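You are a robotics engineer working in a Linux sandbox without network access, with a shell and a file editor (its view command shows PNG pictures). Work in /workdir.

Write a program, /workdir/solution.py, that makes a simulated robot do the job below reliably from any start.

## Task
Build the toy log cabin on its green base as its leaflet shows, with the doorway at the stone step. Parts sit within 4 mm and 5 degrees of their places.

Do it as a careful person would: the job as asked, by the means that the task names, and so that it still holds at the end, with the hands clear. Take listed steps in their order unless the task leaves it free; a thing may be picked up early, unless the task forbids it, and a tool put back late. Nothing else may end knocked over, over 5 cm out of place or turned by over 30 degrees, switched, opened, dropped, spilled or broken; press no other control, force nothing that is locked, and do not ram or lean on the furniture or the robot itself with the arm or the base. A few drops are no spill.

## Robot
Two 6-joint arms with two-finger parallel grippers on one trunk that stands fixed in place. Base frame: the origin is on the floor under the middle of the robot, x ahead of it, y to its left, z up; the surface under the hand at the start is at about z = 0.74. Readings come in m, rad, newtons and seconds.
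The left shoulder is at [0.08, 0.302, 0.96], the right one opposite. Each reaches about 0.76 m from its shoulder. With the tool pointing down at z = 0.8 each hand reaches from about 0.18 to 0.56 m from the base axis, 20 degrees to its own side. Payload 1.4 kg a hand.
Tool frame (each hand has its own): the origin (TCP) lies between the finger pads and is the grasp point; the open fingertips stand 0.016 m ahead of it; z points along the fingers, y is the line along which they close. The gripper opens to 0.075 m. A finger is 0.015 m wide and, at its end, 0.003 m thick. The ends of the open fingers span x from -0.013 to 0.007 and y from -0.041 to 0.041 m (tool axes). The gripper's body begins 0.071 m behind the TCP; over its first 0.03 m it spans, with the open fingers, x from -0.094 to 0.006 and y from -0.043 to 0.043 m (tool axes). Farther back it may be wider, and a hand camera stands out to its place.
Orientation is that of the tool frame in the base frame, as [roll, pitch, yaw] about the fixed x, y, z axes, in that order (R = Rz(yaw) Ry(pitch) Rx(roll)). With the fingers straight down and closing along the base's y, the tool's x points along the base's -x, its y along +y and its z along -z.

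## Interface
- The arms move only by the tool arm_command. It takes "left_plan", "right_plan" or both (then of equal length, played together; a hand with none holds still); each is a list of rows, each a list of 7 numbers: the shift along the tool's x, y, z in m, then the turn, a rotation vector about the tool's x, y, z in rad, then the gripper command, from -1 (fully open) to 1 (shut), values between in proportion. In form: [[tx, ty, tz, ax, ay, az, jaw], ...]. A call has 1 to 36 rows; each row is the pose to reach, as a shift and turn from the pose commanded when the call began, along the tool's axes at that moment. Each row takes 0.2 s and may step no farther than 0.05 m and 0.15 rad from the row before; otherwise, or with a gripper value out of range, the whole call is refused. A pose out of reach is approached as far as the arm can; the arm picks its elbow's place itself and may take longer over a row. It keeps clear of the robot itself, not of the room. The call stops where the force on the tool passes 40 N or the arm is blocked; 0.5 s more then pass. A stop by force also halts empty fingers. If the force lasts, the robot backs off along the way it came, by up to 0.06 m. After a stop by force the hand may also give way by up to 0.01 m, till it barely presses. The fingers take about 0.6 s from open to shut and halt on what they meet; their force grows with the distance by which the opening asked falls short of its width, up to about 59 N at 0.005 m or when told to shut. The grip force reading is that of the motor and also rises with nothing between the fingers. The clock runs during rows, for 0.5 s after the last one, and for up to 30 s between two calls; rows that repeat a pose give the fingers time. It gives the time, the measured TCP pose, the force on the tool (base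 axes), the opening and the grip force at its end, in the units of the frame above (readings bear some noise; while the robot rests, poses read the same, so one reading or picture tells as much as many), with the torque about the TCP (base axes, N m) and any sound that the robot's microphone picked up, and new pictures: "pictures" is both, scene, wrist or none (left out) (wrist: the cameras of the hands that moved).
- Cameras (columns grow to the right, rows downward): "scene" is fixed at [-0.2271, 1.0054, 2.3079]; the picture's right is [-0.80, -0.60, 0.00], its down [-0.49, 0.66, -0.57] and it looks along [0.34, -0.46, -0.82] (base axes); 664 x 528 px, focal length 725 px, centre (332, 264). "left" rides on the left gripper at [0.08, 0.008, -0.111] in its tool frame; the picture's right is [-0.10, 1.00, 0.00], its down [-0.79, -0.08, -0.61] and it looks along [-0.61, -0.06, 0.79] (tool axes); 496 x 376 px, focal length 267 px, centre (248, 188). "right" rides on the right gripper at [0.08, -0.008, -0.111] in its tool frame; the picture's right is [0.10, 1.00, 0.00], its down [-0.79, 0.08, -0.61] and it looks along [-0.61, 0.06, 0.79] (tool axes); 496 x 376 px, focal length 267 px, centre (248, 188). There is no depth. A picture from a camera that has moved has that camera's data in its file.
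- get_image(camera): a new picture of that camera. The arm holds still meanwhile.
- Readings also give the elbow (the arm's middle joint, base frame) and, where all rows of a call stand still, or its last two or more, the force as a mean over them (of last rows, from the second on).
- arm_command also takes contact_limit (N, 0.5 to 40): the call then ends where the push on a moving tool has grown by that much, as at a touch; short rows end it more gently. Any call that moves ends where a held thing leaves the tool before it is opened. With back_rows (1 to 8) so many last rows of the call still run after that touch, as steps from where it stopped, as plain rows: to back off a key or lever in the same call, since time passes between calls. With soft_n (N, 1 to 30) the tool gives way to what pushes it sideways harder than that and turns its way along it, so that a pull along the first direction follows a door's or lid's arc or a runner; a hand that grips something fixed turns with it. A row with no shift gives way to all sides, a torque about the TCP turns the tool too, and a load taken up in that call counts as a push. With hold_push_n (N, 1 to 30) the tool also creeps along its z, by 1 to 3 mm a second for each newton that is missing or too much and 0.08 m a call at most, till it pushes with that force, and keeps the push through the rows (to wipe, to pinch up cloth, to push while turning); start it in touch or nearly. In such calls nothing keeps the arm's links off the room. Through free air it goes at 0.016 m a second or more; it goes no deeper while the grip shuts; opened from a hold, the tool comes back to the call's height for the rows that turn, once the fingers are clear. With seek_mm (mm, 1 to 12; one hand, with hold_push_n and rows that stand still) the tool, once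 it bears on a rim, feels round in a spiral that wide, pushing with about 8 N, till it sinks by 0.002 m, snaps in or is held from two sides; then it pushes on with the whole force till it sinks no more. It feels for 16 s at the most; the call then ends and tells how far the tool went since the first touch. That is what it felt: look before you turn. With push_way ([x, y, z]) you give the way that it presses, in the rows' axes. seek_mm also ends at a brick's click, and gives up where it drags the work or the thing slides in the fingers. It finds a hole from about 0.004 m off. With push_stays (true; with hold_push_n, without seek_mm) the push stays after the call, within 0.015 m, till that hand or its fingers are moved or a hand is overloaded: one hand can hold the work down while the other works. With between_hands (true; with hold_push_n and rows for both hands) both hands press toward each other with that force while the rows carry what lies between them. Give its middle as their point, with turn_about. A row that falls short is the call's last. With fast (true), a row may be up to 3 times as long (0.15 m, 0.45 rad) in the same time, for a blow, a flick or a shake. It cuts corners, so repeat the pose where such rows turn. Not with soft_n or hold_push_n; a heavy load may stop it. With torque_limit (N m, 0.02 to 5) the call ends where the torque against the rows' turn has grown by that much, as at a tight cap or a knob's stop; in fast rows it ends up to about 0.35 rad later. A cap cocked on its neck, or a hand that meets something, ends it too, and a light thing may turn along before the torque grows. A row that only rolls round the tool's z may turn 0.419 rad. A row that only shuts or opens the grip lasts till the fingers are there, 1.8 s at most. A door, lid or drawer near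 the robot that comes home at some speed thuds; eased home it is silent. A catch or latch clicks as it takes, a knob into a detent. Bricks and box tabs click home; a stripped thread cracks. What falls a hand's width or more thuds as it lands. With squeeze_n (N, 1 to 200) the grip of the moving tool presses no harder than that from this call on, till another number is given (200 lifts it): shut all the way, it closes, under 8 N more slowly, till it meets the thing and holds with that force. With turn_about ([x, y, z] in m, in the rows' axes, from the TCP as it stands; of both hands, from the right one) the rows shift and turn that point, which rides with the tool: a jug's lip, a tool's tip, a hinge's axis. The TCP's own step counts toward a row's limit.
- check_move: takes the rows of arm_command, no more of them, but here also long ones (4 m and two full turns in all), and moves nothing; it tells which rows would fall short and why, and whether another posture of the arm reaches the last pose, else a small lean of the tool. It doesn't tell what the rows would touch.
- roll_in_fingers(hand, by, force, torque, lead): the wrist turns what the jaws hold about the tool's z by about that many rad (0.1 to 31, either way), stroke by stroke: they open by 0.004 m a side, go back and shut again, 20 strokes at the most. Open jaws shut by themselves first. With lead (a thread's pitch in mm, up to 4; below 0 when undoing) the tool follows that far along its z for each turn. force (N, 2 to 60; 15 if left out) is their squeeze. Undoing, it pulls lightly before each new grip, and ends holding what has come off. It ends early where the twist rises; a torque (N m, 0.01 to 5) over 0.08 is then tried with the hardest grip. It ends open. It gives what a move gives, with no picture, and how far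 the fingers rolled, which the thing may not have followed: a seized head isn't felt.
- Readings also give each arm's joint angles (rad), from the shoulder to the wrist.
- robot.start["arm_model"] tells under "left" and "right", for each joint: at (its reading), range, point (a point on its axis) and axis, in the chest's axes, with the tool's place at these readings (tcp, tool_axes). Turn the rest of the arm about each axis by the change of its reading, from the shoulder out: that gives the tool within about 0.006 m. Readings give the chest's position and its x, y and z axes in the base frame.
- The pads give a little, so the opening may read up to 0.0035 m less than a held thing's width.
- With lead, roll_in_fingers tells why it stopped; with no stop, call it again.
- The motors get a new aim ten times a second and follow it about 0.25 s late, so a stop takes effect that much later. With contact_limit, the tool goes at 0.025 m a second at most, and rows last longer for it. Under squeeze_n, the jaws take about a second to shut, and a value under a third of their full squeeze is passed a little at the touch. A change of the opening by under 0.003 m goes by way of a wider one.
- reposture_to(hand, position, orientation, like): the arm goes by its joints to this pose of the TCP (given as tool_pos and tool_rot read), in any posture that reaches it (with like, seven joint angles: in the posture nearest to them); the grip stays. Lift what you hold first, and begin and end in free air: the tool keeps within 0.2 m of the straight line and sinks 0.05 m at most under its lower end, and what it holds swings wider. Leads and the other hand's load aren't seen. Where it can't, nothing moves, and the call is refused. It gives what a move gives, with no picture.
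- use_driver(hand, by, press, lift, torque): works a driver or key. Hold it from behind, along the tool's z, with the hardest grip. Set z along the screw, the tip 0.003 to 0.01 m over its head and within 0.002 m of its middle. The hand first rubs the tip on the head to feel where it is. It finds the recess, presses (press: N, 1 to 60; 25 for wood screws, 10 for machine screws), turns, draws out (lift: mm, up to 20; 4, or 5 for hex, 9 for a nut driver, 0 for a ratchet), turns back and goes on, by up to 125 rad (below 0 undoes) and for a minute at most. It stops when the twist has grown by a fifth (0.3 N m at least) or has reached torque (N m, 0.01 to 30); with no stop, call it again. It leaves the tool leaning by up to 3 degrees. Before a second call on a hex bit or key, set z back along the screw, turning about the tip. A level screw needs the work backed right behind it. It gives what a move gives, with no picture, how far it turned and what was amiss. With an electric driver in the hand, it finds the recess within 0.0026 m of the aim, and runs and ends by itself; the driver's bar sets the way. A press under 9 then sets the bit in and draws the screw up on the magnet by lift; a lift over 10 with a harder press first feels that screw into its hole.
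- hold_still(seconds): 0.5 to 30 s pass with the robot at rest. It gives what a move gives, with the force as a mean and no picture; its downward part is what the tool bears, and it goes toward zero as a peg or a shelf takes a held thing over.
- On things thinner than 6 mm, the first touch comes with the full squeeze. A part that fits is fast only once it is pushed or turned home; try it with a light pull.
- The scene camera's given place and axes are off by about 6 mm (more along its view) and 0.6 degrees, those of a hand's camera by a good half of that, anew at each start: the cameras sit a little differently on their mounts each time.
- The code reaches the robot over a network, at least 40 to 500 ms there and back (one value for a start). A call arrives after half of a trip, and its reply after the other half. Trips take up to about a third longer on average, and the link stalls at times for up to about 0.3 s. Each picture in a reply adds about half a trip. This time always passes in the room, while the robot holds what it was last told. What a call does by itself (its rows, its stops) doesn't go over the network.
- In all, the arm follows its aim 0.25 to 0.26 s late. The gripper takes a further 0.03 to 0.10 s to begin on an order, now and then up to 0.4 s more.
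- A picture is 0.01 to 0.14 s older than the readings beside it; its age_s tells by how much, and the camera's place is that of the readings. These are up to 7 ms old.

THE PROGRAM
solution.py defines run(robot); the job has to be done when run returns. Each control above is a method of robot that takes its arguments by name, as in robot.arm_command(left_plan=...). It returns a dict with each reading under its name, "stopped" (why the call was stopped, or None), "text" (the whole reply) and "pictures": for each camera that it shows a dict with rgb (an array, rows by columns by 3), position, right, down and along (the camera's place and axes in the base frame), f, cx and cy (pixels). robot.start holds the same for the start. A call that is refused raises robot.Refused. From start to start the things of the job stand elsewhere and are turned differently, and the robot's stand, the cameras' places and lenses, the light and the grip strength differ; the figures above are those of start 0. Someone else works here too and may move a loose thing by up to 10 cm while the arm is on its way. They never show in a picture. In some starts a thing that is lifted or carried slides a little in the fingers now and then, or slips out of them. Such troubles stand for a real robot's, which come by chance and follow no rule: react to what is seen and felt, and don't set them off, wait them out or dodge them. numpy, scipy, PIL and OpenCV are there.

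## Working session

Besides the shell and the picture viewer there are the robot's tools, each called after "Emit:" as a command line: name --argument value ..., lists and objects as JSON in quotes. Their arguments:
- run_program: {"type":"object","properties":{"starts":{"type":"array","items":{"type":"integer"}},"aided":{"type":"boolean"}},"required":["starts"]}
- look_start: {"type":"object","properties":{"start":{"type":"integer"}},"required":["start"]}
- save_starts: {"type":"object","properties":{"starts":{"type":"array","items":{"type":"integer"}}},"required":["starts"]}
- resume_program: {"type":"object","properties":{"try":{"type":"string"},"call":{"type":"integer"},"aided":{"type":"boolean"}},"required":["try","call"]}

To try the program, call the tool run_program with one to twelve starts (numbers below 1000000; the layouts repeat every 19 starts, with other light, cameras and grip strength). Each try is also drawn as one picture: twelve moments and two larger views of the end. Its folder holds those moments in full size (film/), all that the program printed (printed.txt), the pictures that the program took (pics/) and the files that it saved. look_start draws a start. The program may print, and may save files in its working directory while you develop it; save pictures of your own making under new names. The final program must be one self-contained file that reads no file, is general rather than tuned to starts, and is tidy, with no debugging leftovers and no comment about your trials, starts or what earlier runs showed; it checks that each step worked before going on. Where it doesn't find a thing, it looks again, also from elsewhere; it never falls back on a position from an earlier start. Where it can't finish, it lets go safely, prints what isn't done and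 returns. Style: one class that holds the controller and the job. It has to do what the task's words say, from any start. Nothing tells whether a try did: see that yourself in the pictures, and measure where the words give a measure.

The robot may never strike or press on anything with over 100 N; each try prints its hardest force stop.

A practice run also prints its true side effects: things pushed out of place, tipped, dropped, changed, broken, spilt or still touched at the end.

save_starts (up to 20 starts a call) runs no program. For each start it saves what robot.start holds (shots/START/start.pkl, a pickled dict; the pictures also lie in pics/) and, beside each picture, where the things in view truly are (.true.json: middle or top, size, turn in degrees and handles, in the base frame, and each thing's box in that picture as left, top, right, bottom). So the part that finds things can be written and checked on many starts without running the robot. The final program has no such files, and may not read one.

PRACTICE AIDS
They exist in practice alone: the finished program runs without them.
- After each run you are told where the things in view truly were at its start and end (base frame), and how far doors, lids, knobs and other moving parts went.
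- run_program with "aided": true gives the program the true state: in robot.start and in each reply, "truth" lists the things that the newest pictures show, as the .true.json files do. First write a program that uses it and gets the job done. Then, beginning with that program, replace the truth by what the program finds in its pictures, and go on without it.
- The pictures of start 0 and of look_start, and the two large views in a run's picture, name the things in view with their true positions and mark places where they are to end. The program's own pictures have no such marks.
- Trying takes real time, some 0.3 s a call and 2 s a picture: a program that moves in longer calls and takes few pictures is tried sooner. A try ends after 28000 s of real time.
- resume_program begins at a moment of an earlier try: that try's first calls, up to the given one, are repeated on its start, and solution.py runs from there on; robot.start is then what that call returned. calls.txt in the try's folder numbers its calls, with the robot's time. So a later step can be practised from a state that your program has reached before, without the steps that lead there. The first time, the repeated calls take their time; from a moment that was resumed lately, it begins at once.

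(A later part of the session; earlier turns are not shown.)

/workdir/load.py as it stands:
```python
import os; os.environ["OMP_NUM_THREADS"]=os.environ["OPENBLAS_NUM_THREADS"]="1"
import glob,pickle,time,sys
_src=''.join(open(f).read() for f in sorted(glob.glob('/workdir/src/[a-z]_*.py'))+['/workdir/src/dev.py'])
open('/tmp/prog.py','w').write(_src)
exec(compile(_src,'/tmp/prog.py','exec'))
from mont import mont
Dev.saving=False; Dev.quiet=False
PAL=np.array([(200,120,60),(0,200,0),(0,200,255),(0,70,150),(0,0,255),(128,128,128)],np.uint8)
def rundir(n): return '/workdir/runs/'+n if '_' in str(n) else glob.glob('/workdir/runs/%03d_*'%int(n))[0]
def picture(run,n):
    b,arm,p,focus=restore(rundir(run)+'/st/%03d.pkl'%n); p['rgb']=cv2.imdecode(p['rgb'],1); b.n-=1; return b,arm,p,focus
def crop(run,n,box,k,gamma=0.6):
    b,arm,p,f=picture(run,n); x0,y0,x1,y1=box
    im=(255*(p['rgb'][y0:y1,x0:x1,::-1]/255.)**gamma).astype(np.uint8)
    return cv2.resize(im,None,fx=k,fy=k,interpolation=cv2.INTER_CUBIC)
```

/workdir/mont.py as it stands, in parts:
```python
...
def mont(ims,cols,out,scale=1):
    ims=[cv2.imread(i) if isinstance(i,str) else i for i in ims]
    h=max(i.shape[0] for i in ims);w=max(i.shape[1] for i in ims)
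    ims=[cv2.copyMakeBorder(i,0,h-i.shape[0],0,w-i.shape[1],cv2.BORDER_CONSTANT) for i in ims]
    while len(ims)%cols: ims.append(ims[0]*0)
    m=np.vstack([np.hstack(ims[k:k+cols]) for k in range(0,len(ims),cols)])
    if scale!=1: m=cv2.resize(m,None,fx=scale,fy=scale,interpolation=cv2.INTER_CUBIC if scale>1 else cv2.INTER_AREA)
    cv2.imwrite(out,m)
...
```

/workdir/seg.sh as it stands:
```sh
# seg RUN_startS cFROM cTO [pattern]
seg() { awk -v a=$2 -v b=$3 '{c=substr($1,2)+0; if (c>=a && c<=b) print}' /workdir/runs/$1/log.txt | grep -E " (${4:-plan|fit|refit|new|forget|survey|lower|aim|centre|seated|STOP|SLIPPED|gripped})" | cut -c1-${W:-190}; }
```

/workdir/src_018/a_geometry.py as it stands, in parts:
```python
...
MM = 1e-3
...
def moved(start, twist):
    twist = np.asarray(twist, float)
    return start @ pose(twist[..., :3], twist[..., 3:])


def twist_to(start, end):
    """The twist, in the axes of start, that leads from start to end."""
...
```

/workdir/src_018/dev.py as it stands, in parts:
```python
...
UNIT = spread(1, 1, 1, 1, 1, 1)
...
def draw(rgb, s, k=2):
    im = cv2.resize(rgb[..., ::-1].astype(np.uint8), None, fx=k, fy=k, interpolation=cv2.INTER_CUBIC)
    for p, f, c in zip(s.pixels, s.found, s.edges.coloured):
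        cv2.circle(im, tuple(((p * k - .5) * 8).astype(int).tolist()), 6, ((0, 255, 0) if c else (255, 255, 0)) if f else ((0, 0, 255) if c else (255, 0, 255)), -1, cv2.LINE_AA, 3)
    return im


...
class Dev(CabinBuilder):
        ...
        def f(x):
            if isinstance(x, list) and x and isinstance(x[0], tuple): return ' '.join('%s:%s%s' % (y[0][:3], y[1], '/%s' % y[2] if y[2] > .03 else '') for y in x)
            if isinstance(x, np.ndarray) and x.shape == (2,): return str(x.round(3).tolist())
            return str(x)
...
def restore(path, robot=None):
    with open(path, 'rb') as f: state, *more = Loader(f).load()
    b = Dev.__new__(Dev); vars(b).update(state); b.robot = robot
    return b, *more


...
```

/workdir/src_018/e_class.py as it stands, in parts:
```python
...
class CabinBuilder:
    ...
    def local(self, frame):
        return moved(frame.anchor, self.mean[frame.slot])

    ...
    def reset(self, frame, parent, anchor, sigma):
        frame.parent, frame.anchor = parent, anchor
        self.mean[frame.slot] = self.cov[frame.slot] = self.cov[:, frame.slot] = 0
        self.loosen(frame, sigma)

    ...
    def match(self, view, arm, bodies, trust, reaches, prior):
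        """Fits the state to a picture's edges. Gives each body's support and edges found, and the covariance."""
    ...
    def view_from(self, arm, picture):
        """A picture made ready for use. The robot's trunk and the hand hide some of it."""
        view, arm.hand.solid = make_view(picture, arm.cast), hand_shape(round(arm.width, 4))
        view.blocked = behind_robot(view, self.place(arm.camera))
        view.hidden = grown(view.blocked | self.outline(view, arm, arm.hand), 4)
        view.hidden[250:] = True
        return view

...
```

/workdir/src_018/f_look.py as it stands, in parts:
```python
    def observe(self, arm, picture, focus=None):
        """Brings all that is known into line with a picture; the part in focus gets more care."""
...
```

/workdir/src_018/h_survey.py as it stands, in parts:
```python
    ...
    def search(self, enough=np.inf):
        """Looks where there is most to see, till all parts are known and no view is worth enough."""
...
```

```bash
cd /workdir && cat > vw.py <<'EOF'
from load import *
# vw.py RUN cols scale box pics... : recorded pictures with the fit drawn (after observing)
run=sys.argv[1]; cols=int(sys.argv[2]); k=float(sys.argv[3]); x0,y0,x1,y1=map(int,sys.argv[4].split(','))
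ims=[]
for a in sys.argv[5:]:
    n=int(a.rstrip('r')); b,arm,p,f=picture(run,n); b.quiet=True
    g=(255*(p['rgb']/255.)**0.7)
    if a.endswith('r'): im=cv2.resize(g[...,::-1].astype(np.uint8),None,fx=3,fy=3,interpolation=cv2.INTER_CUBIC)
    else:
        if f is not None: f.expected=0
        b.observe(arm,p,f); im=draw(g,b.first,3)
    im=im[y0*3:y1*3,x0*3:x1*3].copy(); cv2.putText(im,str(n),(10,40),0,1.3,(255,255,255),3); ims.append(im)
mont(ims,cols,'v/a.png',k)
EOF
python3 vw.py 018_start41 2 0.7 30,0,470,280 99 100 105 121r; W=200 bash -c '. ./seg.sh; seg 018_start41 198 232 "fit|seen|miss"' | cut -c1-170 | head -50
```

```text
c198 p98 fit han:0.65 bas:0.77 med:0.57/0.04 roo:0.98 med:0.75 med:0.98 lon:0.83 lon:0.9 lon:0.91 lon:1.0 sho:1.0 sho:0.95/0.05 sho:0.98 med:0.67 sho:1.0 chi:0.68/0.18 ri
c198 p98 seen right 3.2s [ 0.5  0.3  0.4 -0.   0.2  0. ]
c200 p99 fit han:0.83 lon:1.0 lon:0.95 chi:0.42/0.08
c200 p99 seen left 0.7s [-1.3  0.2 -0.2 -0.  -0.2 -0.1]
c200 p99 miss [ 2.  -0.8  1.9  0.   0.4  0.1] [ 0.3 -0.2  0.3  0.   0.1  0. ]
c200 p99 miss [ 2.  -0.8  1.9  0.   0.4  0.1] [ 0.3 -0.2  0.3  0.   0.1  0. ]
c200 p99 miss [-7.9 -0.9 30.   0.   0.4  0.1] [-3.2 -0.4 20.   0.   0.2  0. ]
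c201 p99 miss [ 1.4 -0.8  0.3  0.7  0.1  0.2] [ 0.6 -0.4  0.2  0.3  0.1  0.1]
c201 p99 miss [ 1.4 -0.8  0.3  0.7  0.1  0.2] [ 0.6 -0.4  0.2  0.3  0.1  0.1]
c203 p100 fit han:0.42 lon:1.0 lon:0.96 chi:0.36/0.19
c203 p100 seen left 0.8s [ 0.2  0.4  0.2 -0.1  0.   0. ] held [ 0.5  0.2 -0.3  0.1 -0.5  0.1]
c204 p101 fit han:0.35 bas:0.74 med:0.39 roo:1.0 med:0.0 med:0.98 lon:0.0 lon:0.0 lon:0.98 sho:1.0 sho:1.0/0.06 sho:0.96 med:0.97 sho:0.84/0.07 rid:0.99
c204 p101 seen left 1.5s [ 0.7 -0.2 -0.7  0.1 -0.1  0.1] held [ 0.5  0.1 -0.2  0.  -0.5 -0. ]
c204 p101 miss [  4.1  -3.3 -10.1  -0.6   0.3   0.4] [ 4.7 -8.  -5.1 -0.5  0.9  1. ]
c204 p101 miss [  4.1  -3.3 -10.1  -0.6   0.3   0.4] [ 4.7 -8.  -5.1 -0.5  0.9  1. ]
c205 p101 miss [ 3.4 -1.1 -3.9 -0.3  0.   0.6] [ 4.4 -2.9 -2.  -0.2  0.2  1.3]
c206 p101 miss [ 2.6  0.1 -3.1 -0.4  0.   0.1] [ 3.3 -0.9 -1.6 -0.2  0.2  0.2]
c207 p101 miss [ 2.6 -0.4 -0.7 -0.7 -0.5  0.4] [ 3.6 -0.8 -0.3 -0.3 -0.5  1. ]
c208 p101 miss [ 2.7 -0.1 -1.3 -0.7 -0.3  0.3] [ 3.6 -0.6 -0.7 -0.3 -0.4  0.6]
c209 p101 miss [ 2.5 -0.3 -1.1 -0.7 -0.2  0.2] [ 3.5 -0.8 -0.5 -0.3 -0.2  0.4]
c210 p101 miss [ 2.6  0.1 -1.2 -0.6 -0.2  0.2] [ 3.6 -0.3 -0.6 -0.3 -0.1  0.4]
c212 p102 fit han:0.66 bas:0.72 med:0.38 roo:1.0 med:0.0 med:0.51 lon:0.0 lon:0.0 lon:0.95 sho:1.0 sho:0.84/0.09 sho:0.99 med:0.34 sho:0.92/0.08 rid:0.99
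c212 p102 seen left 1.2s [ 0.2  0.7  0.5 -0.1 -0.2 -0.1] held [ 0.6  0.  -0.5  0.1 -1.9 -0.1]
c212 p102 miss [ 2.7 -1.6 -0.8 -0.9  1.4  0.4] [ 3.8 -2.5 -0.4 -0.3  1.8  0.8]
c212 p102 miss [ 2.7 -1.6 -0.8 -0.9  1.4  0.4] [ 3.8 -2.5 -0.4 -0.3  1.8  0.8]
c213 p102 miss [-1.2  2.6 -0.8 -0.9  0.3  0. ] [-1.8  3.5 -0.4 -0.3  0.4  0.1]
c214 p102 miss [-0.5  1.9 -1.2 -1.2  0.2 -0.2] [-0.8  2.3 -0.6 -0.4  0.2 -0.5]
c215 p102 miss [ 0.   1.  -1.  -1.2 -0.1  0.1] [-0.1  1.1 -0.5 -0.4 -0.   0.2]
c216 p103 fit han:0.59 bas:0.73 med:0.29 roo:1.0 med:0.0 med:0.56 lon:0.0 lon:0.97 lon:0.9 sho:0.99 sho:1.0/0.07 sho:0.91 med:0.96 sho:0.87/0.07 rid:0.98
c216 p103 seen left 1.3s [ 0.6  0.1 -0.2  0.1 -0.   0.1] held [ 0.5  0.1 -0.4  0.  -1.6 -0.1]
c216 p103 miss [ 0.5  1.6 -2.2 -1.   0.6  0.1] [ 0.4  1.6 -1.1 -0.4  0.9  0.1]
c216 p103 miss [ 0.5  1.6 -2.2 -1.   0.6  0.1] [ 0.4  1.6 -1.1 -0.4  0.9  0.1]
c217 p103 miss [ 0.7  1.  -1.5 -1.2  0.6  0.1] [ 0.8  0.9 -0.8 -0.5  0.8  0.2]
c218 p104 fit han:0.58 bas:0.72 med:0.27 roo:0.99 med:0.0 med:0.81 lon:0.0 lon:1.0 lon:0.94 sho:1.0 sho:1.0/0.06 sho:0.98 med:0.96 sho:0.9/0.09 rid:0.99
c218 p104 seen left 1.6s [-0.6 -0.1  0.4 -0.  -0.1 -0.1] held [ 0.4  0.1 -0.4 -0.  -1.9 -0.2]
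c218 p104 miss [ 0.8  1.  -1.  -1.2  1.4  0.3] [ 1.   1.1 -0.5 -0.4  1.8  0.6]
c222 p105 fit han:0.52 bas:0.71 med:0.5 roo:0.99 med:0.1 med:0.99 lon:0.0 lon:1.0 lon:0.91 sho:0.9 sho:1.0/0.07 sho:0.98 med:0.96 sho:0.91/0.06 rid:1.0
c222 p105 seen left 1.3s [ 0.1 -0.  -0.   0.   0.   0.1] held [ 0.5  0.  -0.4  0.  -2.  -0.3]
c223 p106 fit han:0.52 bas:0.71 med:0.4 roo:0.99 med:0.0 med:0.97 lon:0.0 lon:0.0 lon:0.97 sho:0.99 sho:0.85/0.07 sho:0.99 med:0.96 sho:0.84/0.08 rid:0.99
c223 p106 seen left 1.2s [-0.7  0.8  0.8 -0.2 -0.1 -0.1] held [ 0.4 -0.  -0.3  0.1 -1.5 -0.3]
c223 p106 miss [ 0.2 -1.6  0.  -2.3  3.1  0.5] [ 0.3 -2.3  0.  -0.8  3.9  1.2]
c223 p106 miss [ 0.2 -1.6  0.  -2.3  3.1  0.5] [ 0.3 -2.3  0.  -0.8  3.9  1.2]
c224 p106 miss [-1.   1.3  2.4 -3.3  0.2 -0.1] [-1.3  2.7  1.2 -1.   0.1 -0.2]
c225 p106 miss [ 0.1 -0.   0.5 -3.4 -0.3  0.2] [ 0.1  0.1  0.3 -1.1 -0.4  0.4]
c226 p107 fit han:0.48 bas:0.74 med:0.7 roo:1.0 med:0.9 med:0.38 lon:0.0 lon:0.0 lon:0.96 sho:0.99 sho:0.76/0.08 sho:0.97 med:0.97 sho:0.8/0.06 rid:1.0
c226 p107 seen left 1.5s [ 0.8 -0.1 -0.5  0.1  0.   0.1] held [ 0.4 -0.  -0.3  0.1 -1.3 -0.3]
c226 p107 miss [ 0.7  0.1  0.2 -3.3 -0.   0.3] [ 1.   0.1  0.1 -1.1 -0.   0.7]
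c226 p107 miss [ 0.7  0.1  0.2 -3.3 -0.   0.3] [ 1.   0.1  0.1 -1.1 -0.   0.7]
c230 p108 fit han:0.49 bas:0.76 med:0.85 roo:1.0 med:0.94 med:0.94 lon:0.0 lon:0.0 lon:0.93 sho:1.0 sho:1.0/0.11 sho:0.96 med:0.94 sho:0.84/0.07 rid:1.0
c230 p108 seen left 1.0s [ 0.  -0.3 -0.3  0.1  0.   0. ] held [ 0.4 -0.  -0.4  0.1 -1.7 -0.2]
```

View /workdir/v/a.png

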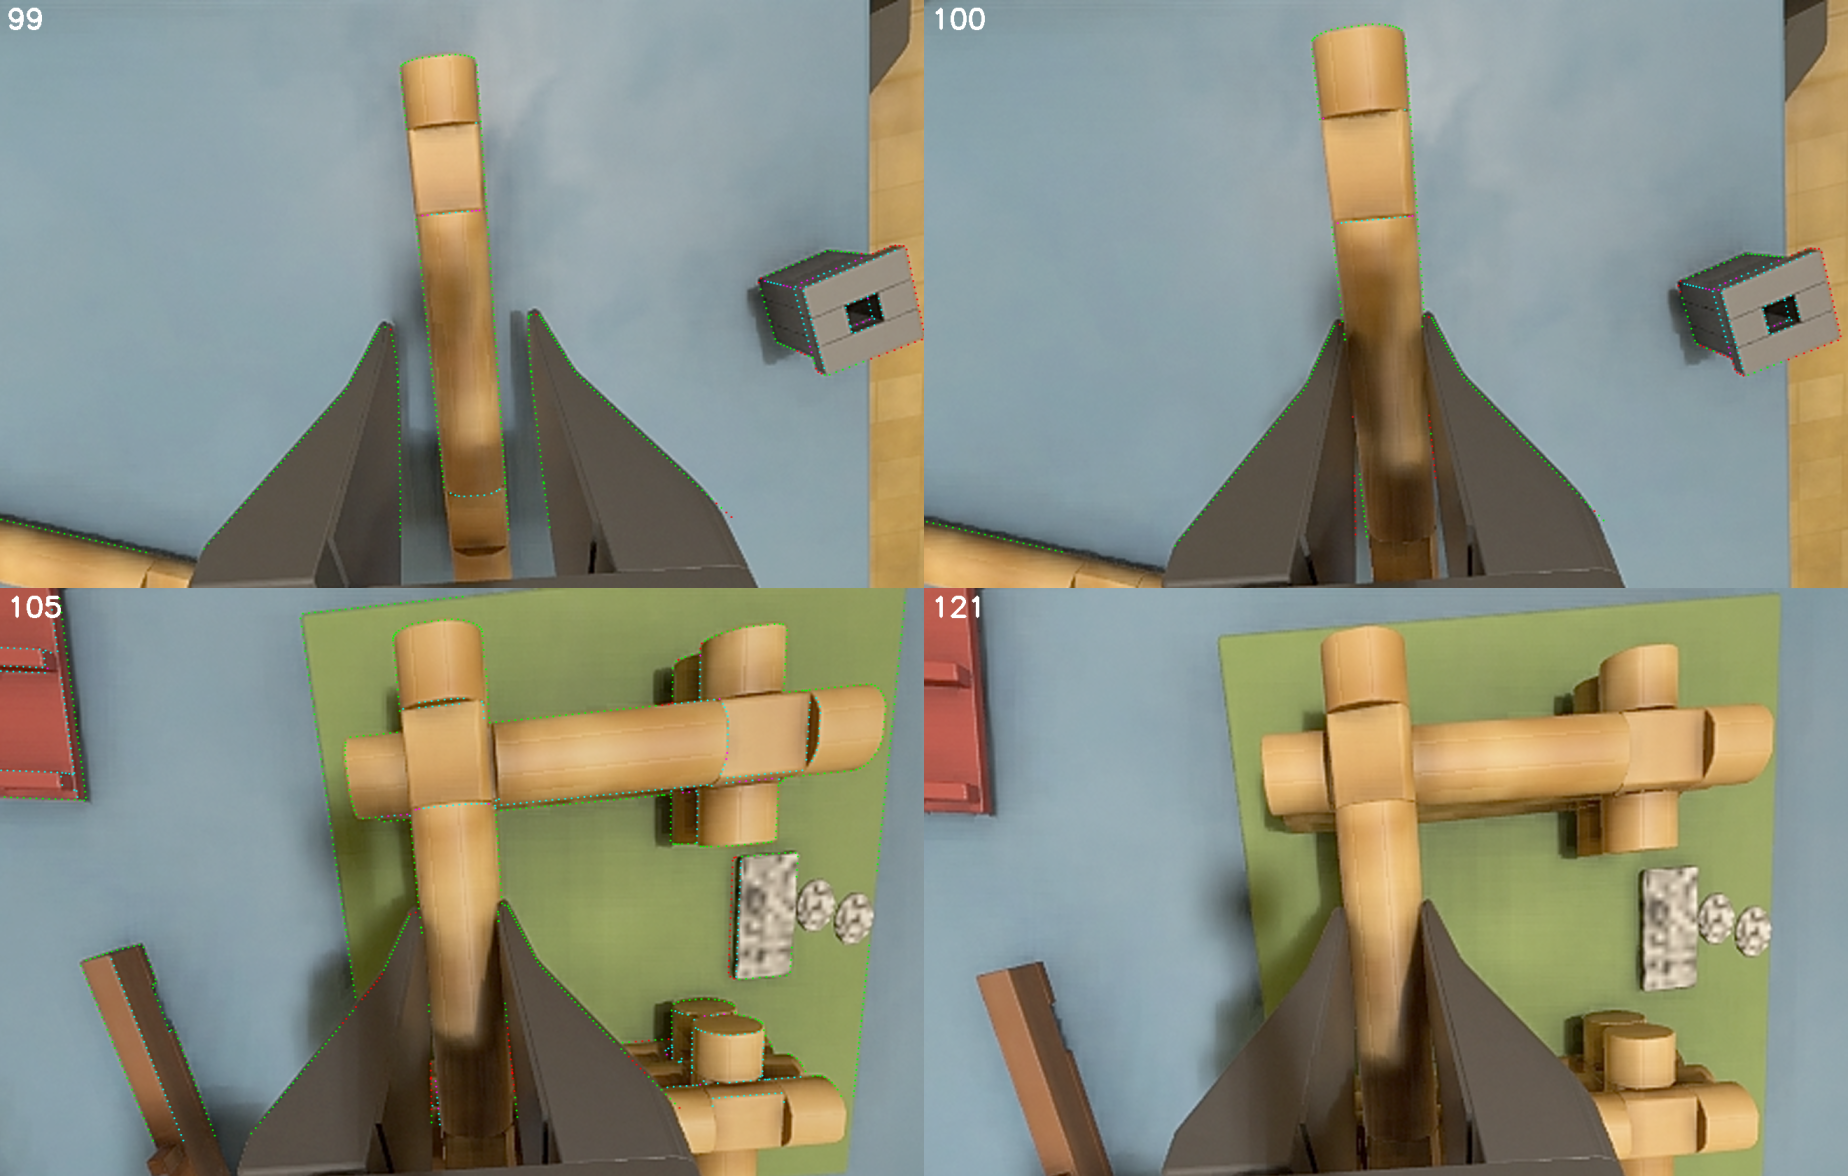

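```bash
cd /workdir && cat > t7.py <<'EOF'
from load import *
run=sys.argv[1]
for n in map(int,sys.argv[2:]):
  print(n)
  for z in (2,0,-2,-4,-6,-8):
    b,arm,p,f=picture(run,n); b.quiet=True; q=arm.held; q.expected=0; b.refresh=lambda part:None
    now=b.local(q); t=twist_to(inv(q.grip.tool),now); t[2]=z*MM
    b.reset(q,q.parent,moved(inv(q.grip.tool),t),q.play*np.where(q.sliding,3,1)*[1,1,0.01,1,1,1])
    b.observe(arm,p,f); b.observe(arm,p,f); s=b.shown; i=[k for k in np.unique(s.edges.body) if (s.edges.body==k).any()]
    view=b.view_from(arm,p); fit=b.match(view,arm,[arm.hand,q],np.array([0,1.]),(3,2),b.mean); s=b.shown; m=(s.edges.body==1)&(s.clear>0)
    print('  ',z,round(q.support,2),q.found,twist_to(inv(q.grip.tool),b.local(q))/UNIT,'rms %.3f'%np.sqrt(np.mean(np.minimum(s.miss[m]**2,1))),'fat %.2f'%np.mean((s.miss*s.edges.outward)[m&(s.edges.outward!=0)&s.found]))
EOF
python3 t7.py 018_start41 100 101 102 105 121; . ./seg.sh; seg 018_start41 330 540 "lower|STOP|travel|forget|seated"
```

```text
100
   2 0.42 108.0 [-0.7 -0.1  2.  -1.2 -1.9 -0.2] rms 0.478 fat -0.34
   0 0.93 110.0 [-1.   0.  -0.  -1.1 -0.7 -0. ] rms 0.428 fat -0.33
   -2 0.96 91.0 [-1.2 -0.  -2.   0.5  0.5 -0.1] rms 0.409 fat -0.28
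   -4 0.96 91.0 [-1.6  0.  -4.   0.3  1.2 -0. ] rms 0.333 fat -0.12
   -6 0.89 113.0 [-2.2 -0.  -6.  -0.5  1.1  0. ] rms 0.355 fat 0.01
   -8 0.92 116.0 [-2.4 -0.2 -8.  -1.1  2.4 -0.1] rms 0.322 fat 0.13
101
   2 1.0 79.0 [-0.7 -0.1  2.   0.1 -1.9 -0.1] rms 0.544 fat 0.19
   0 0.98 69.0 [-1.   0.1  0.   0.2 -0.6  0. ] rms 0.559 fat 0.10
   -2 0.95 87.0 [-1.1 -0.  -2.  -0.5  0.6 -0.1] rms 0.526 fat 0.18
   -4 0.97 79.0 [-1.4 -0.1 -4.  -1.1  1.4 -0.1] rms 0.622 fat 0.28
   -6 0.95 77.0 [-1.9 -0.1 -6.  -1.5  1.8 -0. ] rms 0.634 fat 0.23
   -8 0.9 79.0 [-2.2  0.  -8.  -1.2  3.2  0.1] rms 0.594 fat 0.12
102
   2 0.96 89.0 [-0.9 -0.1  2.   1.7 -4.3 -0.1] rms 0.496 fat 0.18
   0 0.96 86.0 [-1.   0.   0.   0.5 -3.1 -0.1] rms 0.588 fat 0.24
   -2 0.95 99.0 [-1.2 -0.1 -2.  -0.  -2.  -0.2] rms 0.591 fat 0.22
   -4 0.95 98.0 [-1.4 -0.2 -4.  -0.9 -0.8 -0.3] rms 0.642 fat 0.27
   -6 0.94 101.0 [-1.6 -0.1 -6.  -0.9  0.4 -0.1] rms 0.670 fat 0.05
   -8 0.87 92.0 [-1.9  0.1 -8.  -0.9  1.2  0. ] rms 0.623 fat -0.00
105
   2 0.97 61.0 [-1.1  0.3  2.   0.8 -6.7 -0. ] rms 0.541 fat 0.19
   0 0.95 86.0 [-1.2  0.1 -0.   0.1 -5.7 -0.2] rms 0.642 fat 0.34
   -2 0.93 87.0 [-1.3 -0.1 -2.  -0.1 -4.7 -0.3] rms 0.698 fat 0.24
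   -4 0.91 92.0 [-1.5 -0.1 -4.  -0.8 -3.6 -0.4] rms 0.732 fat 0.18
   -6 0.97 82.0 [-1.6  0.3 -6.  -0.3 -2.3  0. ] rms 0.673 fat 0.09
   -8 0.98 84.0 [-1.8  0.1 -8.  -0.4 -1.1 -0.1] rms 0.696 fat 0.14
121
   2 0.99 77.0 [-1.3 -0.1  2.   1.4 -9.8 -0. ] rms 0.517 fat 0.02
   0 0.99 75.0 [-1.4 -0.1 -0.   0.8 -8.9 -0.1] rms 0.515 fat 0.06
   -2 0.96 99.0 [-1.5 -0.2 -2.   0.3 -8.  -0.2] rms 0.520 fat 0.11
   -4 0.94 103.0 [-1.6 -0.1 -4.   0.  -7.  -0.2] rms 0.562 fat 0.09
   -6 0.95 112.0 [-1.7  0.  -6.1 -0.1 -5.9 -0. ] rms 0.523 fat 0.01
   -8 0.91 80.0 [-1.8  0.1 -8.1 -0.1 -4.9  0. ] rms 0.495 fat 0.06
c335 p133 lower [0.574, -0.159] [-0.8 -0.4  4.8  4.1 -0.5 -0.2] 0.96
c358 p138 lower [0.243, 0.353] [-0.   0.2  5.1  5.3 -0.5 -0. ] 0.92
c359 p139 travel 3 0
c366 p142 lower [-0.635, 0.567] [ 2.7  2.6  7.2  2.  -1.4  0.2] 0.94
c373 p145 lower [-2.732, 0.031] [ 1.2  2.4  8.2  3.8 -1.3 -0.3] 0.91
c380 p148 lower [-1.672, 0.094] [ 2.5  3.   8.7  4.4 -1.2 -0.6] 0.93
c387 p151 lower [-2.157, -0.416] [ 2.1  2.7  8.9  4.  -1.1 -0.6] 0.93
c392 p153 lower [-2.836, -0.516] [ 0.8  2.5  8.7  3.7 -0.8 -1. ] 0.93
c399 p156 lower [-1.692, 0.01] [ 1.8  3.2  9.   4.9 -1.4 -0.6] 0.95
c406 p159 lower [-1.504, 0.158] [ 2.7  3.5  8.8  5.  -1.2 -0.4] 0.96
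c416 p162 lower [-1.054, 0.274] [ 3.1  3.5  8.9  5.5 -1.  -0.8] 0.97
c425 p165 lower [-1.141, 0.591] [ 3.   4.2  8.7  5.9 -1.2 -0.9] 0.96
c426 p166 travel 1 0
c434 p169 lower [-2.873, 0.373] [ 1.3  3.1  8.8  5.3 -1.1 -0.5] 0.96
c443 p172 lower [-2.082, 0.907] [ 2.   4.4  9.   5.9 -1.1 -0.9] 0.96
c453 p175 lower [-3.643, -1.275] [ 0.7  2.4  9.2  6.  -1.  -1. ] 0.97
c471 p179 lower [-2.466, -0.475] [ 2.2  3.4  9.2  6.3 -1.3 -1. ] 0.99
c479 p182 lower [-1.524, 0.232] [ 2.9  4.   9.   5.5 -1.  -1.8] 0.96
c488 p185 lower [-1.404, -0.285] [ 3.   3.5  8.9  5.6 -1.  -1.4] 0.96
c505 p189 lower [-1.961, -0.497] [ 2.3  3.3  9.   6.  -1.  -1.3] 0.99
c516 p192 lower [-0.945, -0.097] [ 3.1  3.8  9.   6.3 -1.  -1.1] 0.99
c532 p196 lower [-1.075, -0.453] [ 3.4  3.4  9.2  5.6 -1.4 -1.2] 0.99
c537 p197 STOP None ['left hand out of reach, approached as far as the arm can: row 1 (row 1: joint 4 at its end (1 is at the shoulder); short by 0.013 m and 0.017 rad)']
c538 p198 travel 1 0
```

```bash
cd /workdir && cat > hs.py <<'EOF'
from load import *
import re
# hs.py RUN cFROM cTO: per picture the held part's pose against the nominal grip, with lowerings and aims
np.set_printoptions(precision=1, suppress=True, linewidth=220, sign=' ', floatmode='fixed')
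run=sys.argv[1]; a,z=int(sys.argv[2]),int(sys.argv[3]); d=rundir(run)
for l in open(d+'/log.txt'):
    c=int(l.split()[0][1:]); n=int(l.split()[1][1:]); l=l.strip()
    if not a<=c<=z: continue
    if ' seen ' in l and 'held' in l:
        try: b=restore(d+'/st/%03d.pkl'%(n+1))[0]
        except Exception: continue
        q=[x.held for x in b.arms if x.held]
        if q:
            q=q[0]; t=twist_to(inv(q.grip.tool),b.local(q))/UNIT
            if 'last' not in dir() or abs(t-last).max()>1.2: print('c%d p%d      held'%(c,n),t,'%.2f'%q.support); last=t
    elif re.search(' (plan|lower|aim|gripped|STOP|SLIPPED|forget|centre%s) '%('|seated' if len(sys.argv)>4 else ''),l): print(l[:130])
    if ' plan ' in l: last=np.full(6,99.)
EOF
python3 hs.py 018_start38 230 372 s; echo; python3 hs.py 018_start42 409 572 s
```

```text
c230 p110 seated long log [ 0.8 -0.7  0.6  0.5 -0.2  0.1] [0.407, 0.71] 0.96
c230 p110 plan gable right 1.7 [0.346, -0.296] (-14, 0, 0, -20, 0, 0) seat 12
c234 p111 gripped 17.5 of 17.8
c235 p112      held [ 1.0 -0.1 -1.5  0.1 -0.1 -0.3] 0.97
c237 p113      held [-0.1 -0.4 -3.1 -0.1  1.0 -0.5] 0.78
c246 p115 lower [-0.789, 0.463] [-0.5  0.4  4.9  0.5  0.2 -0. ] 0.76
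c246 p115 aim 0 [-0.789, 0.463] [0.5, -0.25]
c258 p119 lower [0.39, 0.01] [ 0.1 -0.6  4.8  0.1 -0.4  0.3] 0.8
c258 p119 aim 0 [0.89, -0.24] [-0.25, -0.25]
c273 p123 lower [-0.234, -0.596] [-1.2 -4.   9.9 -0.8 -0.4 -0.1] 0.8
c273 p123 aim 0 [-0.484, -0.846] [0.5, 0.75]
c284 p127 lower [0.25, 0.442] [-0.   0.3  3.2  1.  -0.9  0.1] 0.76
c284 p127 aim 0 [0.75, 1.192] [-1.0, -0.25]
c294 p130      held [ 0.6 -0.1 -2.9  0.0 -0.3 -0.2] 0.80
c306 p132 lower [0.529, 0.538] [-0.3 -2.1  5.8 -0.2 -0.6  0.1] 0.93
c306 p132 aim 0 [-0.471, 0.288] [1.0, -1.0]
c317 p136 lower [-0.307, -0.485] [-1.6 -3.5  9.4 -0.2 -0.2 -0.1] 0.92
c317 p136 aim 0 [0.693, -1.485] [-1.75, -0.25]
c326 p139 lower [-0.172, 0.301] [-0.9 -0.9  6.5  1.6 -0.5 -0.1] 0.83
c326 p139 aim 0 [-1.922, 0.051] [1.75, 0.5]
c346 p143 lower [0.415, -0.741] [-0.5 -2.3  6.1  1.8 -0.5 -0.1] 0.89
c346 p143 aim 0 [2.165, -0.241] [0.25, 1.75]
c364 p148 lower [-0.27, -0.532] [-0.7 -1.6  1.9  2.8 -0.1 -0.2] 0.75
c364 p148 centre [ 2.1 -0.2 -0.  -0.   0.   0.2]
c366 p149 centre [ 0.3  1.  -0.  -0.   0.  -0. ]
c368 p150 centre [ 0.2  0.3 -0.  -0.   0.   0. ]
c370 p151 seated gable [-1.1 -0.6 -0.4 -0.5 -0.2 -0.5] [-0.623, -0.275] 0.84
c370 p151 plan gable right 0.0 [0.328, -0.394] (-14, 0, 0, 0, 0, 0) seat 13

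c409 p159 seated long log [ 1.6  0.7  0.1 -0.9 -0.   0.1] [0.174, 0.202] 0.96
c409 p159 seated long log [ 0.4  0.3  0.  -0.6  0.3 -0.1] [0.28, -0.215] 0.96
c409 p159 plan gable right 0.3 [0.377, -0.465] (-14, 0, 0, 20, 0, 0) seat 12
c415 p161 gripped 17.4 of 17.8
c416 p162      held [-0.6 -0.0 -0.1  0.2  0.6  0.1] 0.78
c424 p165 lower [-0.447, -0.308] [-1.5 -0.5  3.6  1.1 -0.5  0.5] 0.33
c424 p165 aim 0 [-0.447, -0.308] [0.75, 0.25]
c435 p169 lower [-0.281, 0.2] [-2.2 -0.1  4.2  1.  -0.9 -0.3] 0.33
c435 p169 aim 0 [0.469, 0.45] [1.5, -0.25]
c459 p174 lower [0.189, 0.271] [-3.2 -0.2  4.3  0.7 -1.2 -0.1] 0.33
c459 p174 aim 0 [1.689, 0.021] [-1.5, 0.0]
c484 p179 lower [-0.291, -0.256] [-3.  -0.6  7.4  0.7 -0.8 -0.3] 0.32
c484 p179 aim 0 [-1.791, -0.256] [-1.0, 0.75]
c504 p184 lower [0.012, 0.044] [-0.6 -0.1  4.8  1.1 -2.  -0. ] 0.33
c504 p184 aim 0 [-0.988, 0.794] [1.0, -1.0]
c512 p187 lower [-0.685, 0.733] [-3.1  0.3  6.9 -0.1  0.3  0.3] 0.33
c512 p187 aim 0 [0.315, -0.267] [1.75, 0.75]
c521 p190 lower [-0.348, -0.332] [-1.2 -0.6  4.1  0.  -1.1  0.4] 0.34
c521 p190 aim 0 [1.402, 0.418] [-1.0, -1.5]
c538 p195 lower [0.212, 0.175] [ 0.4  0.2  4.1 -0.5 -0.9 -0. ] 0.32
c538 p195 aim 0 [-0.788, -1.325] [1.75, -1.25]
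c561 p200 lower [0.192, 0.175] [-0.8  0.1  5.1 -0.3 -1.6  0. ] 0.36
c561 p200 aim 0 [1.942, -1.075] [-1.75, 1.0]
c563 p202      held [ 1.4 -0.6 -6.8 -0.3 -3.2  0.3] 0.64
c567 p204 lower [-0.212, 0.204] [-0.   0.9  1.   1.1  0.5  0.2] 0.71
c570 p206 seated long log [ 1.5  1.7  0.1 -1.5  0.4 -1.3] [0.575, -0.097] 0.96
c570 p206 seated long log [ 0.1  1.6 -0.4 -1.8 -0.4 -1.4] [-0.77, 0.075] 0.96
c570 p206 plan gable right 2.3 [0.391, -0.119] (-14, 0, 0, 20, 0, 0) seat 12
```

```bash
cd /workdir && python3 hs.py 018_start49 255 612 s | head -60; echo; python3 hs.py 018_start38 400 940 | head -150
```

```text
c255 p115 seated long log [ 0.6  0.2 -0.5  0.7 -0.1 -0.2] [-0.579, -0.39] 0.92
c255 p115 seated long log [-0.6 -1.  -0.1  0.   0.2 -0.3] [0.153, -0.274] 0.98
c255 p115 plan gable right 0.5 [0.345, -0.343] (-14, 0, 0, 20, 0, 0) seat 12
c259 p116 gripped 17.5 of 17.8
c260 p117      held [-0.5 -0.0 -0.5 -0.0 -0.3  0.1] 0.85
c261 p118      held [-6.9  0.2 -1.1  0.1 -1.4 -0.5] 0.45
c285 p121      held [-7.6 -0.1 -0.6  0.4 -0.1 -0.6] 0.47
c285 p121 aim 0 [2.98, -30.385] [0.0, 0.0]
c310 p125 aim 0 [5.422, -30.19] [0.0, 0.0]
c335 p129 aim 0 [5.223, -30.672] [0.0, 0.0]
c360 p133 aim 0 [6.357, -29.841] [0.0, 0.0]
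c377 p136      held [-6.3 -0.2 -0.3  0.5 -0.8 -0.6] 0.43
c385 p137 aim 0 [5.6, -30.759] [0.0, 0.0]
c410 p141 aim 0 [4.976, -30.339] [0.0, 0.0]
c435 p145 aim 0 [5.906, -30.389] [0.0, 0.0]
c460 p149 aim 0 [5.78, -30.544] [0.0, 0.0]
c485 p153 aim 0 [5.605, -29.951] [0.0, 0.0]
c487 p155      held [ -3.1   0.0 -17.7  -0.1   4.3   0.1] 0.99
c495 p158 lower [2.275, -1.038] [ 1.  -0.9 -1.4 -0.2 -0.8 -0.3] 0.99
c498 p160 seated long log [-3.2  1.6 -0.1  0.7  0.6 -0.1] [0.112, -1.038] 0.92
c499 p161 seated long log [-1.2  9.1  2.   2.8  1.8 -9. ] [4.078, 0.159] 0.95
c500 p162 seated long log [-0.8  8.6  2.4  2.6  2.2 -8.5] [4.773, 0.253] 0.94
c500 p162 plan long log left 0.0 [0.466, 0.062] (-12, 0, 0, 10, 0, 0) seat 11
c505 p163 gripped 19.5 of 21.0
c506 p164      held [ 0.5  0.2  1.5  1.0 -1.5  0.3] 0.86
c513 p167 lower [0.623, 0.502] [-0.4 -0.3  0.3 -0.8  0.6 -0.1] 0.78
c513 p167 centre [ 2.5  0.1 -0.   0.  -0.   0.4]
c515 p168 centre [ 1.6 -0.4 -0.   0.  -0.   0.2]
c517 p169 centre [ 0.5 -0.5 -0.   0.  -0.   0.2]
c519 p170 seated long log [-4.   1.2  0.6  0.9  0.3 -0.4] [0.734, 0.149] 0.89
c519 p170 seated long log [-0.7  0.3 -1.1  0.  -0.1 -0.4] [-1.095, -0.86] 0.8
c520 p171 seated long log [-3.7  1.8 -0.   1.7 -0.1 -0.3] [-0.321, -0.102] 0.94
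c520 p171 seated long log [-1.1  0.6  0.  -0.  -0.1 -0.5] [0.066, 0.238] 0.87
c521 p172 seated long log [-4.   1.2  0.5  1.2  0.5 -0.6] [0.796, -0.232] 0.91
c521 p172 plan long log left 0.3 [0.533, 0.089] (-12, 0, 0, 20, 0, 0) seat 10
c527 p174 gripped 19.5 of 21.0
c528 p175      held [-0.6  0.2  0.6  1.4 -1.1  0.3] 0.83
c535 p178 lower [0.048, 0.113] [ 1.2  2.2  3.5 -1.  -0.   0.2] 0.63
c535 p178 aim 0 [0.048, 0.113] [-0.75, 0.0]
c552 p183 lower [-0.048, 0.496] [-0.2  0.2  1.  -2.3  0.8  0.1] 0.85
c552 p183 centre [ 3.1 -1.1 -0.   0.  -0.   0.9]
c554 p184 centre [ 1.9 -2.3 -0.   0.  -0.  -0.6]
c556 p185 centre [ 1.8 -2.3 -0.   0.  -0.  -0.1]
c560 p187 seated long log [-0.3  0.9 -0.5  0.1 -0.2  0.1] [-0.9, -0.519] 0.87
c560 p187 plan gable right 2.7 [0.51, -0.081] (-14, 0, 0, 20, 0, 0) seat 12
c564 p188 gripped 17.5 of 17.8
c565 p189      held [ 1.1  0.1 -0.1 -0.1 -0.7 -0.3] 0.85
c581 p194 lower [-2.28, -0.59] [-3.1 -0.6  4.2 -1.   0.3 -0.2] 0.61
c581 p194 aim 0 [-2.28, -0.59] [0.5, 0.0]
c598 p199 lower [-0.452, 0.105] [-2.3 -0.4  3.9 -0.9 -0.4  0.2] 0.69
c598 p199 aim 0 [0.048, 0.105] [1.0, 0.0]
c604 p202 lower [-0.054, -0.09] [-0.7 -0.3 -0.3 -0.9 -0.7 -0.2] 0.68
c604 p202 centre [-2.   0.3  0.   0.   0.   0.2]
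c606 p203 centre [-1.2 -0.1  0.   0.   0.  -0.4]
c608 p204 centre [-1.2 -0.1  0.   0.   0.  -0.1]
c610 p205 seated gable [ 0.8  0.2 -0.3  0.2  0.1  0.1] [-0.258, -0.369] 0.74
c610 p205 plan gable right 1.8 [0.64, -0.406] (-14, 0, 0, 30, 0, 0) seat 13

c400 p163 plan ridge beam left 4.3 [0.654, 0.393] (0, 0, 90, 30, 0, 0) seat 14
c408 p165 gripped 6.3 of 6.5
c409 p166      held [-0.0 -5.6  0.1  4.2 -0.6 -0.2] 0.89
c424 p170 lower [-0.792, 0.082] [-2.  -1.5 14.2  1.8 -0.1  0. ] 0.82
c424 p170 aim 0 [-0.792, 0.082] [0.0, -1.0]
c433 p173 lower [0.409, -0.098] [ 1.1  1.3  7.2  2.5 -1.2  0.2] 0.78
c437 p174      held [ 0.1 -5.8 -0.0  2.7 -0.4 -0.2] 0.73
c441 p175      held [-1.0 -6.4  0.0  0.3  1.7 -0.7] 0.81
c441 p175 lower [0.195, 0.594] [-0.5 -0.5  2.  -2.1  2.2 -0.2] 0.81
c441 p175 aim 1 [0.195, -0.406] [-0.25, -1.0]
c444 p177      held [-0.5 -6.6 -0.1  0.4  0.3 -0.6] 0.86
c450 p179      held [-1.4 -6.4  0.1  0.0  2.1 -0.8] 0.83
c450 p179 lower [0.845, 0.933] [-0.3 -0.1  2.1 -1.7  2.   0.1] 0.83
c450 p179 aim 1 [0.595, -0.067] [-0.75, -1.0]
c451 p180      held [-0.7 -6.6  0.1 -0.1  0.4 -0.5] 0.91
c465 p184      held [-0.9 -7.5 -0.4 -0.3 -1.1 -0.9] 0.09
c465 p184 lower [-0.038, -0.168] [-2.  -4.4 11.5 -1.4 -1.4 -0.5] 0.09
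c465 p184 aim 0 [-0.788, -1.168] [-0.75, 1.25]
c466 p185      held [ 0.1 -6.6  0.3 -0.3 -1.3  0.7] 0.92
c478 p188 lower [0.136, 0.021] [ 0.3 -0.   9.6  3.   0.1  0. ] 0.81
c478 p188 aim 0 [-0.614, 1.271] [-0.75, -0.25]
c499 p193 lower [0.369, 0.181] [ 1.8 -0.6  8.7  2.3 -1.7  0.3] 0.84
c506 p195 lower [0.139, 0.323] [-0.1 -0.5  4.3  0.9  0.1  0.2] 0.84
c506 p195 aim 1 [-0.611, 0.073] [0.5, 2.5]
c514 p198      held [ 0.5 -7.6 -0.1  0.9  0.3  1.6] 0.07
c514 p198 lower [0.05, -0.071] [-1.8 -2.7  9.3  2.5  2.   1.3] 0.07
c514 p198 aim 0 [0.55, 2.429] [-1.0, -2.0]
c515 p199      held [-0.3 -7.0  0.4 -0.6  0.2 -0.4] 0.91
c525 p202 lower [0.023, -0.393] [-1.2 -2.1 14.7  0.6  0.   0.1] 0.89
c525 p202 aim 0 [-0.977, -2.393] [-0.75, -0.25]
c535 p205      held [ 1.3 -7.7  0.7 -2.7 -2.6  0.6] 0.88
c535 p205 lower [0.119, -0.179] [ 4.1 -1.5  9.9 -0.4 -4.   0.8] 0.88
c535 p205 aim 0 [-0.631, -0.429] [-0.5, 0.75]
c536 p206      held [ 0.7 -7.9  0.4 -2.7 -1.1  0.3] 0.90
c543 p209 lower [1.397, -0.529] [ 1.6 -0.3 -0.2  0.1  0.1 -0.3] 0.72
c547 p212 plan gable left 0.0 [0.341, 0.165] (-14, 0, 0, 0, 0, 0) seat 12
c551 p213 gripped 17.5 of 17.8
c552 p214      held [-0.9  0.2 -0.5 -0.2 -0.4 -0.2] 0.71
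c562 p218 lower [-0.115, -0.169] [ 0.9 -0.9 -0.3 -0.2 -0.6 -0.1] 0.59
c562 p218 centre [1.6 0.9 0.  0.  0.  0.1]
c564 p219 centre [ 1.8  1.3  0.   0.   0.  -0. ]
c566 p220 centre [ 1.4  1.2  0.   0.   0.  -0. ]
c570 p222 plan ridge beam left 2.0 [0.47, 0.242] (-14, 0, 0, 0, 0, 0) seat 14
c575 p223 gripped 11.7 of 12.0
c576 p224      held [-0.2 -0.0 -0.9  0.1  0.2  0.3] 0.85
c588 p228 lower [0.02, -0.19] [-0.4 -0.9  9.4 -2.3  0.9  0.2] 0.9
c588 p228 aim 0 [0.02, -0.19] [0.0, 0.25]
c607 p233 lower [-0.509, -0.093] [-0.7  1.1 14.8 -2.5  0.6 -0.1] 0.9
c607 p233 aim 0 [-0.509, 0.157] [0.0, 0.0]
c626 p237 lower [-0.125, 0.057] [-0.2 -1.   7.7 -3.9 -0.2 -0. ] 0.85
c634 p239 lower [-0.563, -0.15] [-0.7 -0.4  1.5 -0.8 -0.2  0. ] 0.87
c634 p239 centre [ 1.1 -0.7 -0.   0.   0.   0.1]
c638 p242 plan ridge beam right 0.3 [0.333, 0.112] (-14, 0, 0, 20, 0, 0) seat 14
c642 p243 gripped 11.5 of 12.0
c643 p244 forget chimney
c643 p244      held [-3.0  0.1  1.8  0.3  0.6 -0.1] 0.72
c658 p248      held [-4.6 -0.0  1.5  0.2  0.7 -0.2] 0.35
c658 p248 lower [-0.547, -0.092] [-2.6  0.1 13.9 -0.7 -0.4  0.4] 0.35
c658 p248 aim 0 [-0.547, -0.092] [0.0, 0.0]
c674 p252 lower [-0.324, 0.324] [ 0.2 -0.3  7.  -1.3 -1.6  0. ] 0.42
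c681 p254 lower [0.534, -0.06] [-0.1  0.6  4.  -0.5  0.1 -0.2] 0.42
c681 p254 aim 1 [0.534, -0.06] [-1.0, 0.0]
c690 p257 lower [0.501, -0.102] [-0.2 -0.4  3.9 -0.7  0.1 -0.3] 0.42
c690 p257 aim 1 [-0.499, -0.102] [2.0, 0.25]
c691 p258      held [-2.1  0.1  2.6  0.1  0.7 -0.2] 0.66
c698 p261 lower [0.423, -0.144] [ 1.1 -0.5  6.1 -1.4 -1.1  0. ] 0.83
c707 p264 lower [-0.161, -0.113] [-1.   0.2  4.4 -1.3 -0.  -0. ] 0.68
c707 p264 aim 1 [1.839, 0.137] [-1.75, -0.25]
c711 p266      held [-2.9  0.0  2.3  0.1  1.9 -0.3] 0.71
c715 p267 lower [0.886, -0.284] [ 0.8 -0.3  3.5 -0.4 -0.5 -0. ] 0.68
c715 p267 aim 1 [-0.864, -0.534] [-2.25, -0.25]
c722 p270 lower [0.717, -0.027] [ 0.4  0.2  2.3 -0.5 -1.6 -0.1] 0.71
c722 p270 aim 1 [-1.533, -0.277] [2.0, 0.25]
c746 p275 lower [-0.691, 0.472] [-1.5  0.9 13.8 -3.7 -1.   0.2] 0.73
c746 p275 aim 0 [1.309, 0.722] [-2.5, -0.25]
c747 p276      held [-2.7  0.0  2.1  0.1  0.7 -0.2] 0.77
c761 p280 lower [-0.098, -0.051] [ 0.1 -0.3  6.2 -5.3 -1.3 -0.1] 0.72
c772 p283 lower [-0.112, 0.569] [-1.   0.9  5.2 -1.4  0.2 -0.1] 0.75
c772 p283 aim 1 [-2.612, 0.319] [2.0, 0.0]
c794 p288 lower [-0.27, 0.058] [-1.2  0.4  5.7 -1.9 -0.8 -0.1] 0.75
c794 p288 aim 1 [1.73, 0.058] [2.25, 0.0]
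c801 p292 lower [1.397, 1.536] [ 1.2  1.6  0.6 -0.3 -0.2  0.1] 0.9
c807 p296 plan ridge beam left 2.0 [0.43, -0.042] (-14, 0, 0, 0, 0, 0) seat 14
c814 p297 gripped 11.6 of 12.0
c815 p298      held [ 2.1  0.1  3.5  0.1 -2.4  0.0] 0.77
c824 p302 lower [-0.538, -0.326] [-1.2 -1.2  6.8 -2.3  0.3  0.5] 0.79
c834 p304 lower [-0.497, -0.197] [-1.4 -1.  -0.5 -2.9  0.5 -0. ] 0.76
c834 p304 centre [ 1.6 -0.1  0.   0.  -0.  -0.1]
c836 p305 centre [ 1.3 -0.1  0.   0.  -0.  -0.3]
c838 p306 centre [ 1.3 -0.2  0.   0.  -0.  -0.2]
c844 p310 plan ridge beam left 2.0 [0.332, 0.112] (-14, 0, 0, 0, 0, 0) seat 14
c847 p311 gripped 11.6 of 12.0
c848 p312      held [ 0.7  0.2 -1.0  0.0  0.8  0.3] 0.92
c858 p316      held [-0.0  0.1 -1.4  0.1  2.9  0.1] 0.89
c858 p316 lower [0.695, 0.5] [-1.5  1.7 11.6 -1.   2.8  0. ] 0.89
c858 p316 aim 0 [0.695, 0.5] [0.0, -0.25]
c876 p321 lower [-0.425, 0.396] [-2.1  1.8 13.8 -3.4  0.9 -0. ] 0.82
c876 p321 aim 0 [-0.425, 0.146] [0.25, -0.5]
c884 p325 lower [0.208, 0.146] [-0.2 -0.8  7.5 -1.   0.  -0.4] 0.89
c890 p327 lower [0.096, -0.025] [-1.3  0.4  3.5 -1.1  0.9  0.2] 0.91
c890 p327 aim 1 [0.346, -0.525] [-0.75, -0.25]
c906 p331 lower [-0.308, -0.042] [-0.9 -0.5  8.7 -2.8  0.6  0.1] 0.9
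c921 p334 lower [0.711, 0.705] [-2.6  0.6  3.2  0.2  0.7  0.3] 0.9
c921 p334 aim 1 [-0.039, 0.455] [-1.5, -0.25]
c929 p337 lower [0.454, 0.413] [ 0.3 -0.2  0.9 -0.6 -0.6  0.1] 0.89
c929 p337 centre [ 2.3  1.  -0.   0.   0.   0. ]
c931 p338 centre [ 1.4  0.  -0.   0.   0.  -0.2]
c933 p339 centre [ 1.4 -0.  -0.   0.   0.  -0.1]
c938 p342 plan roof panel left 0.3 [0.545, 0.146] (0, 0, 90, 20, 0, 0) seat 15
```

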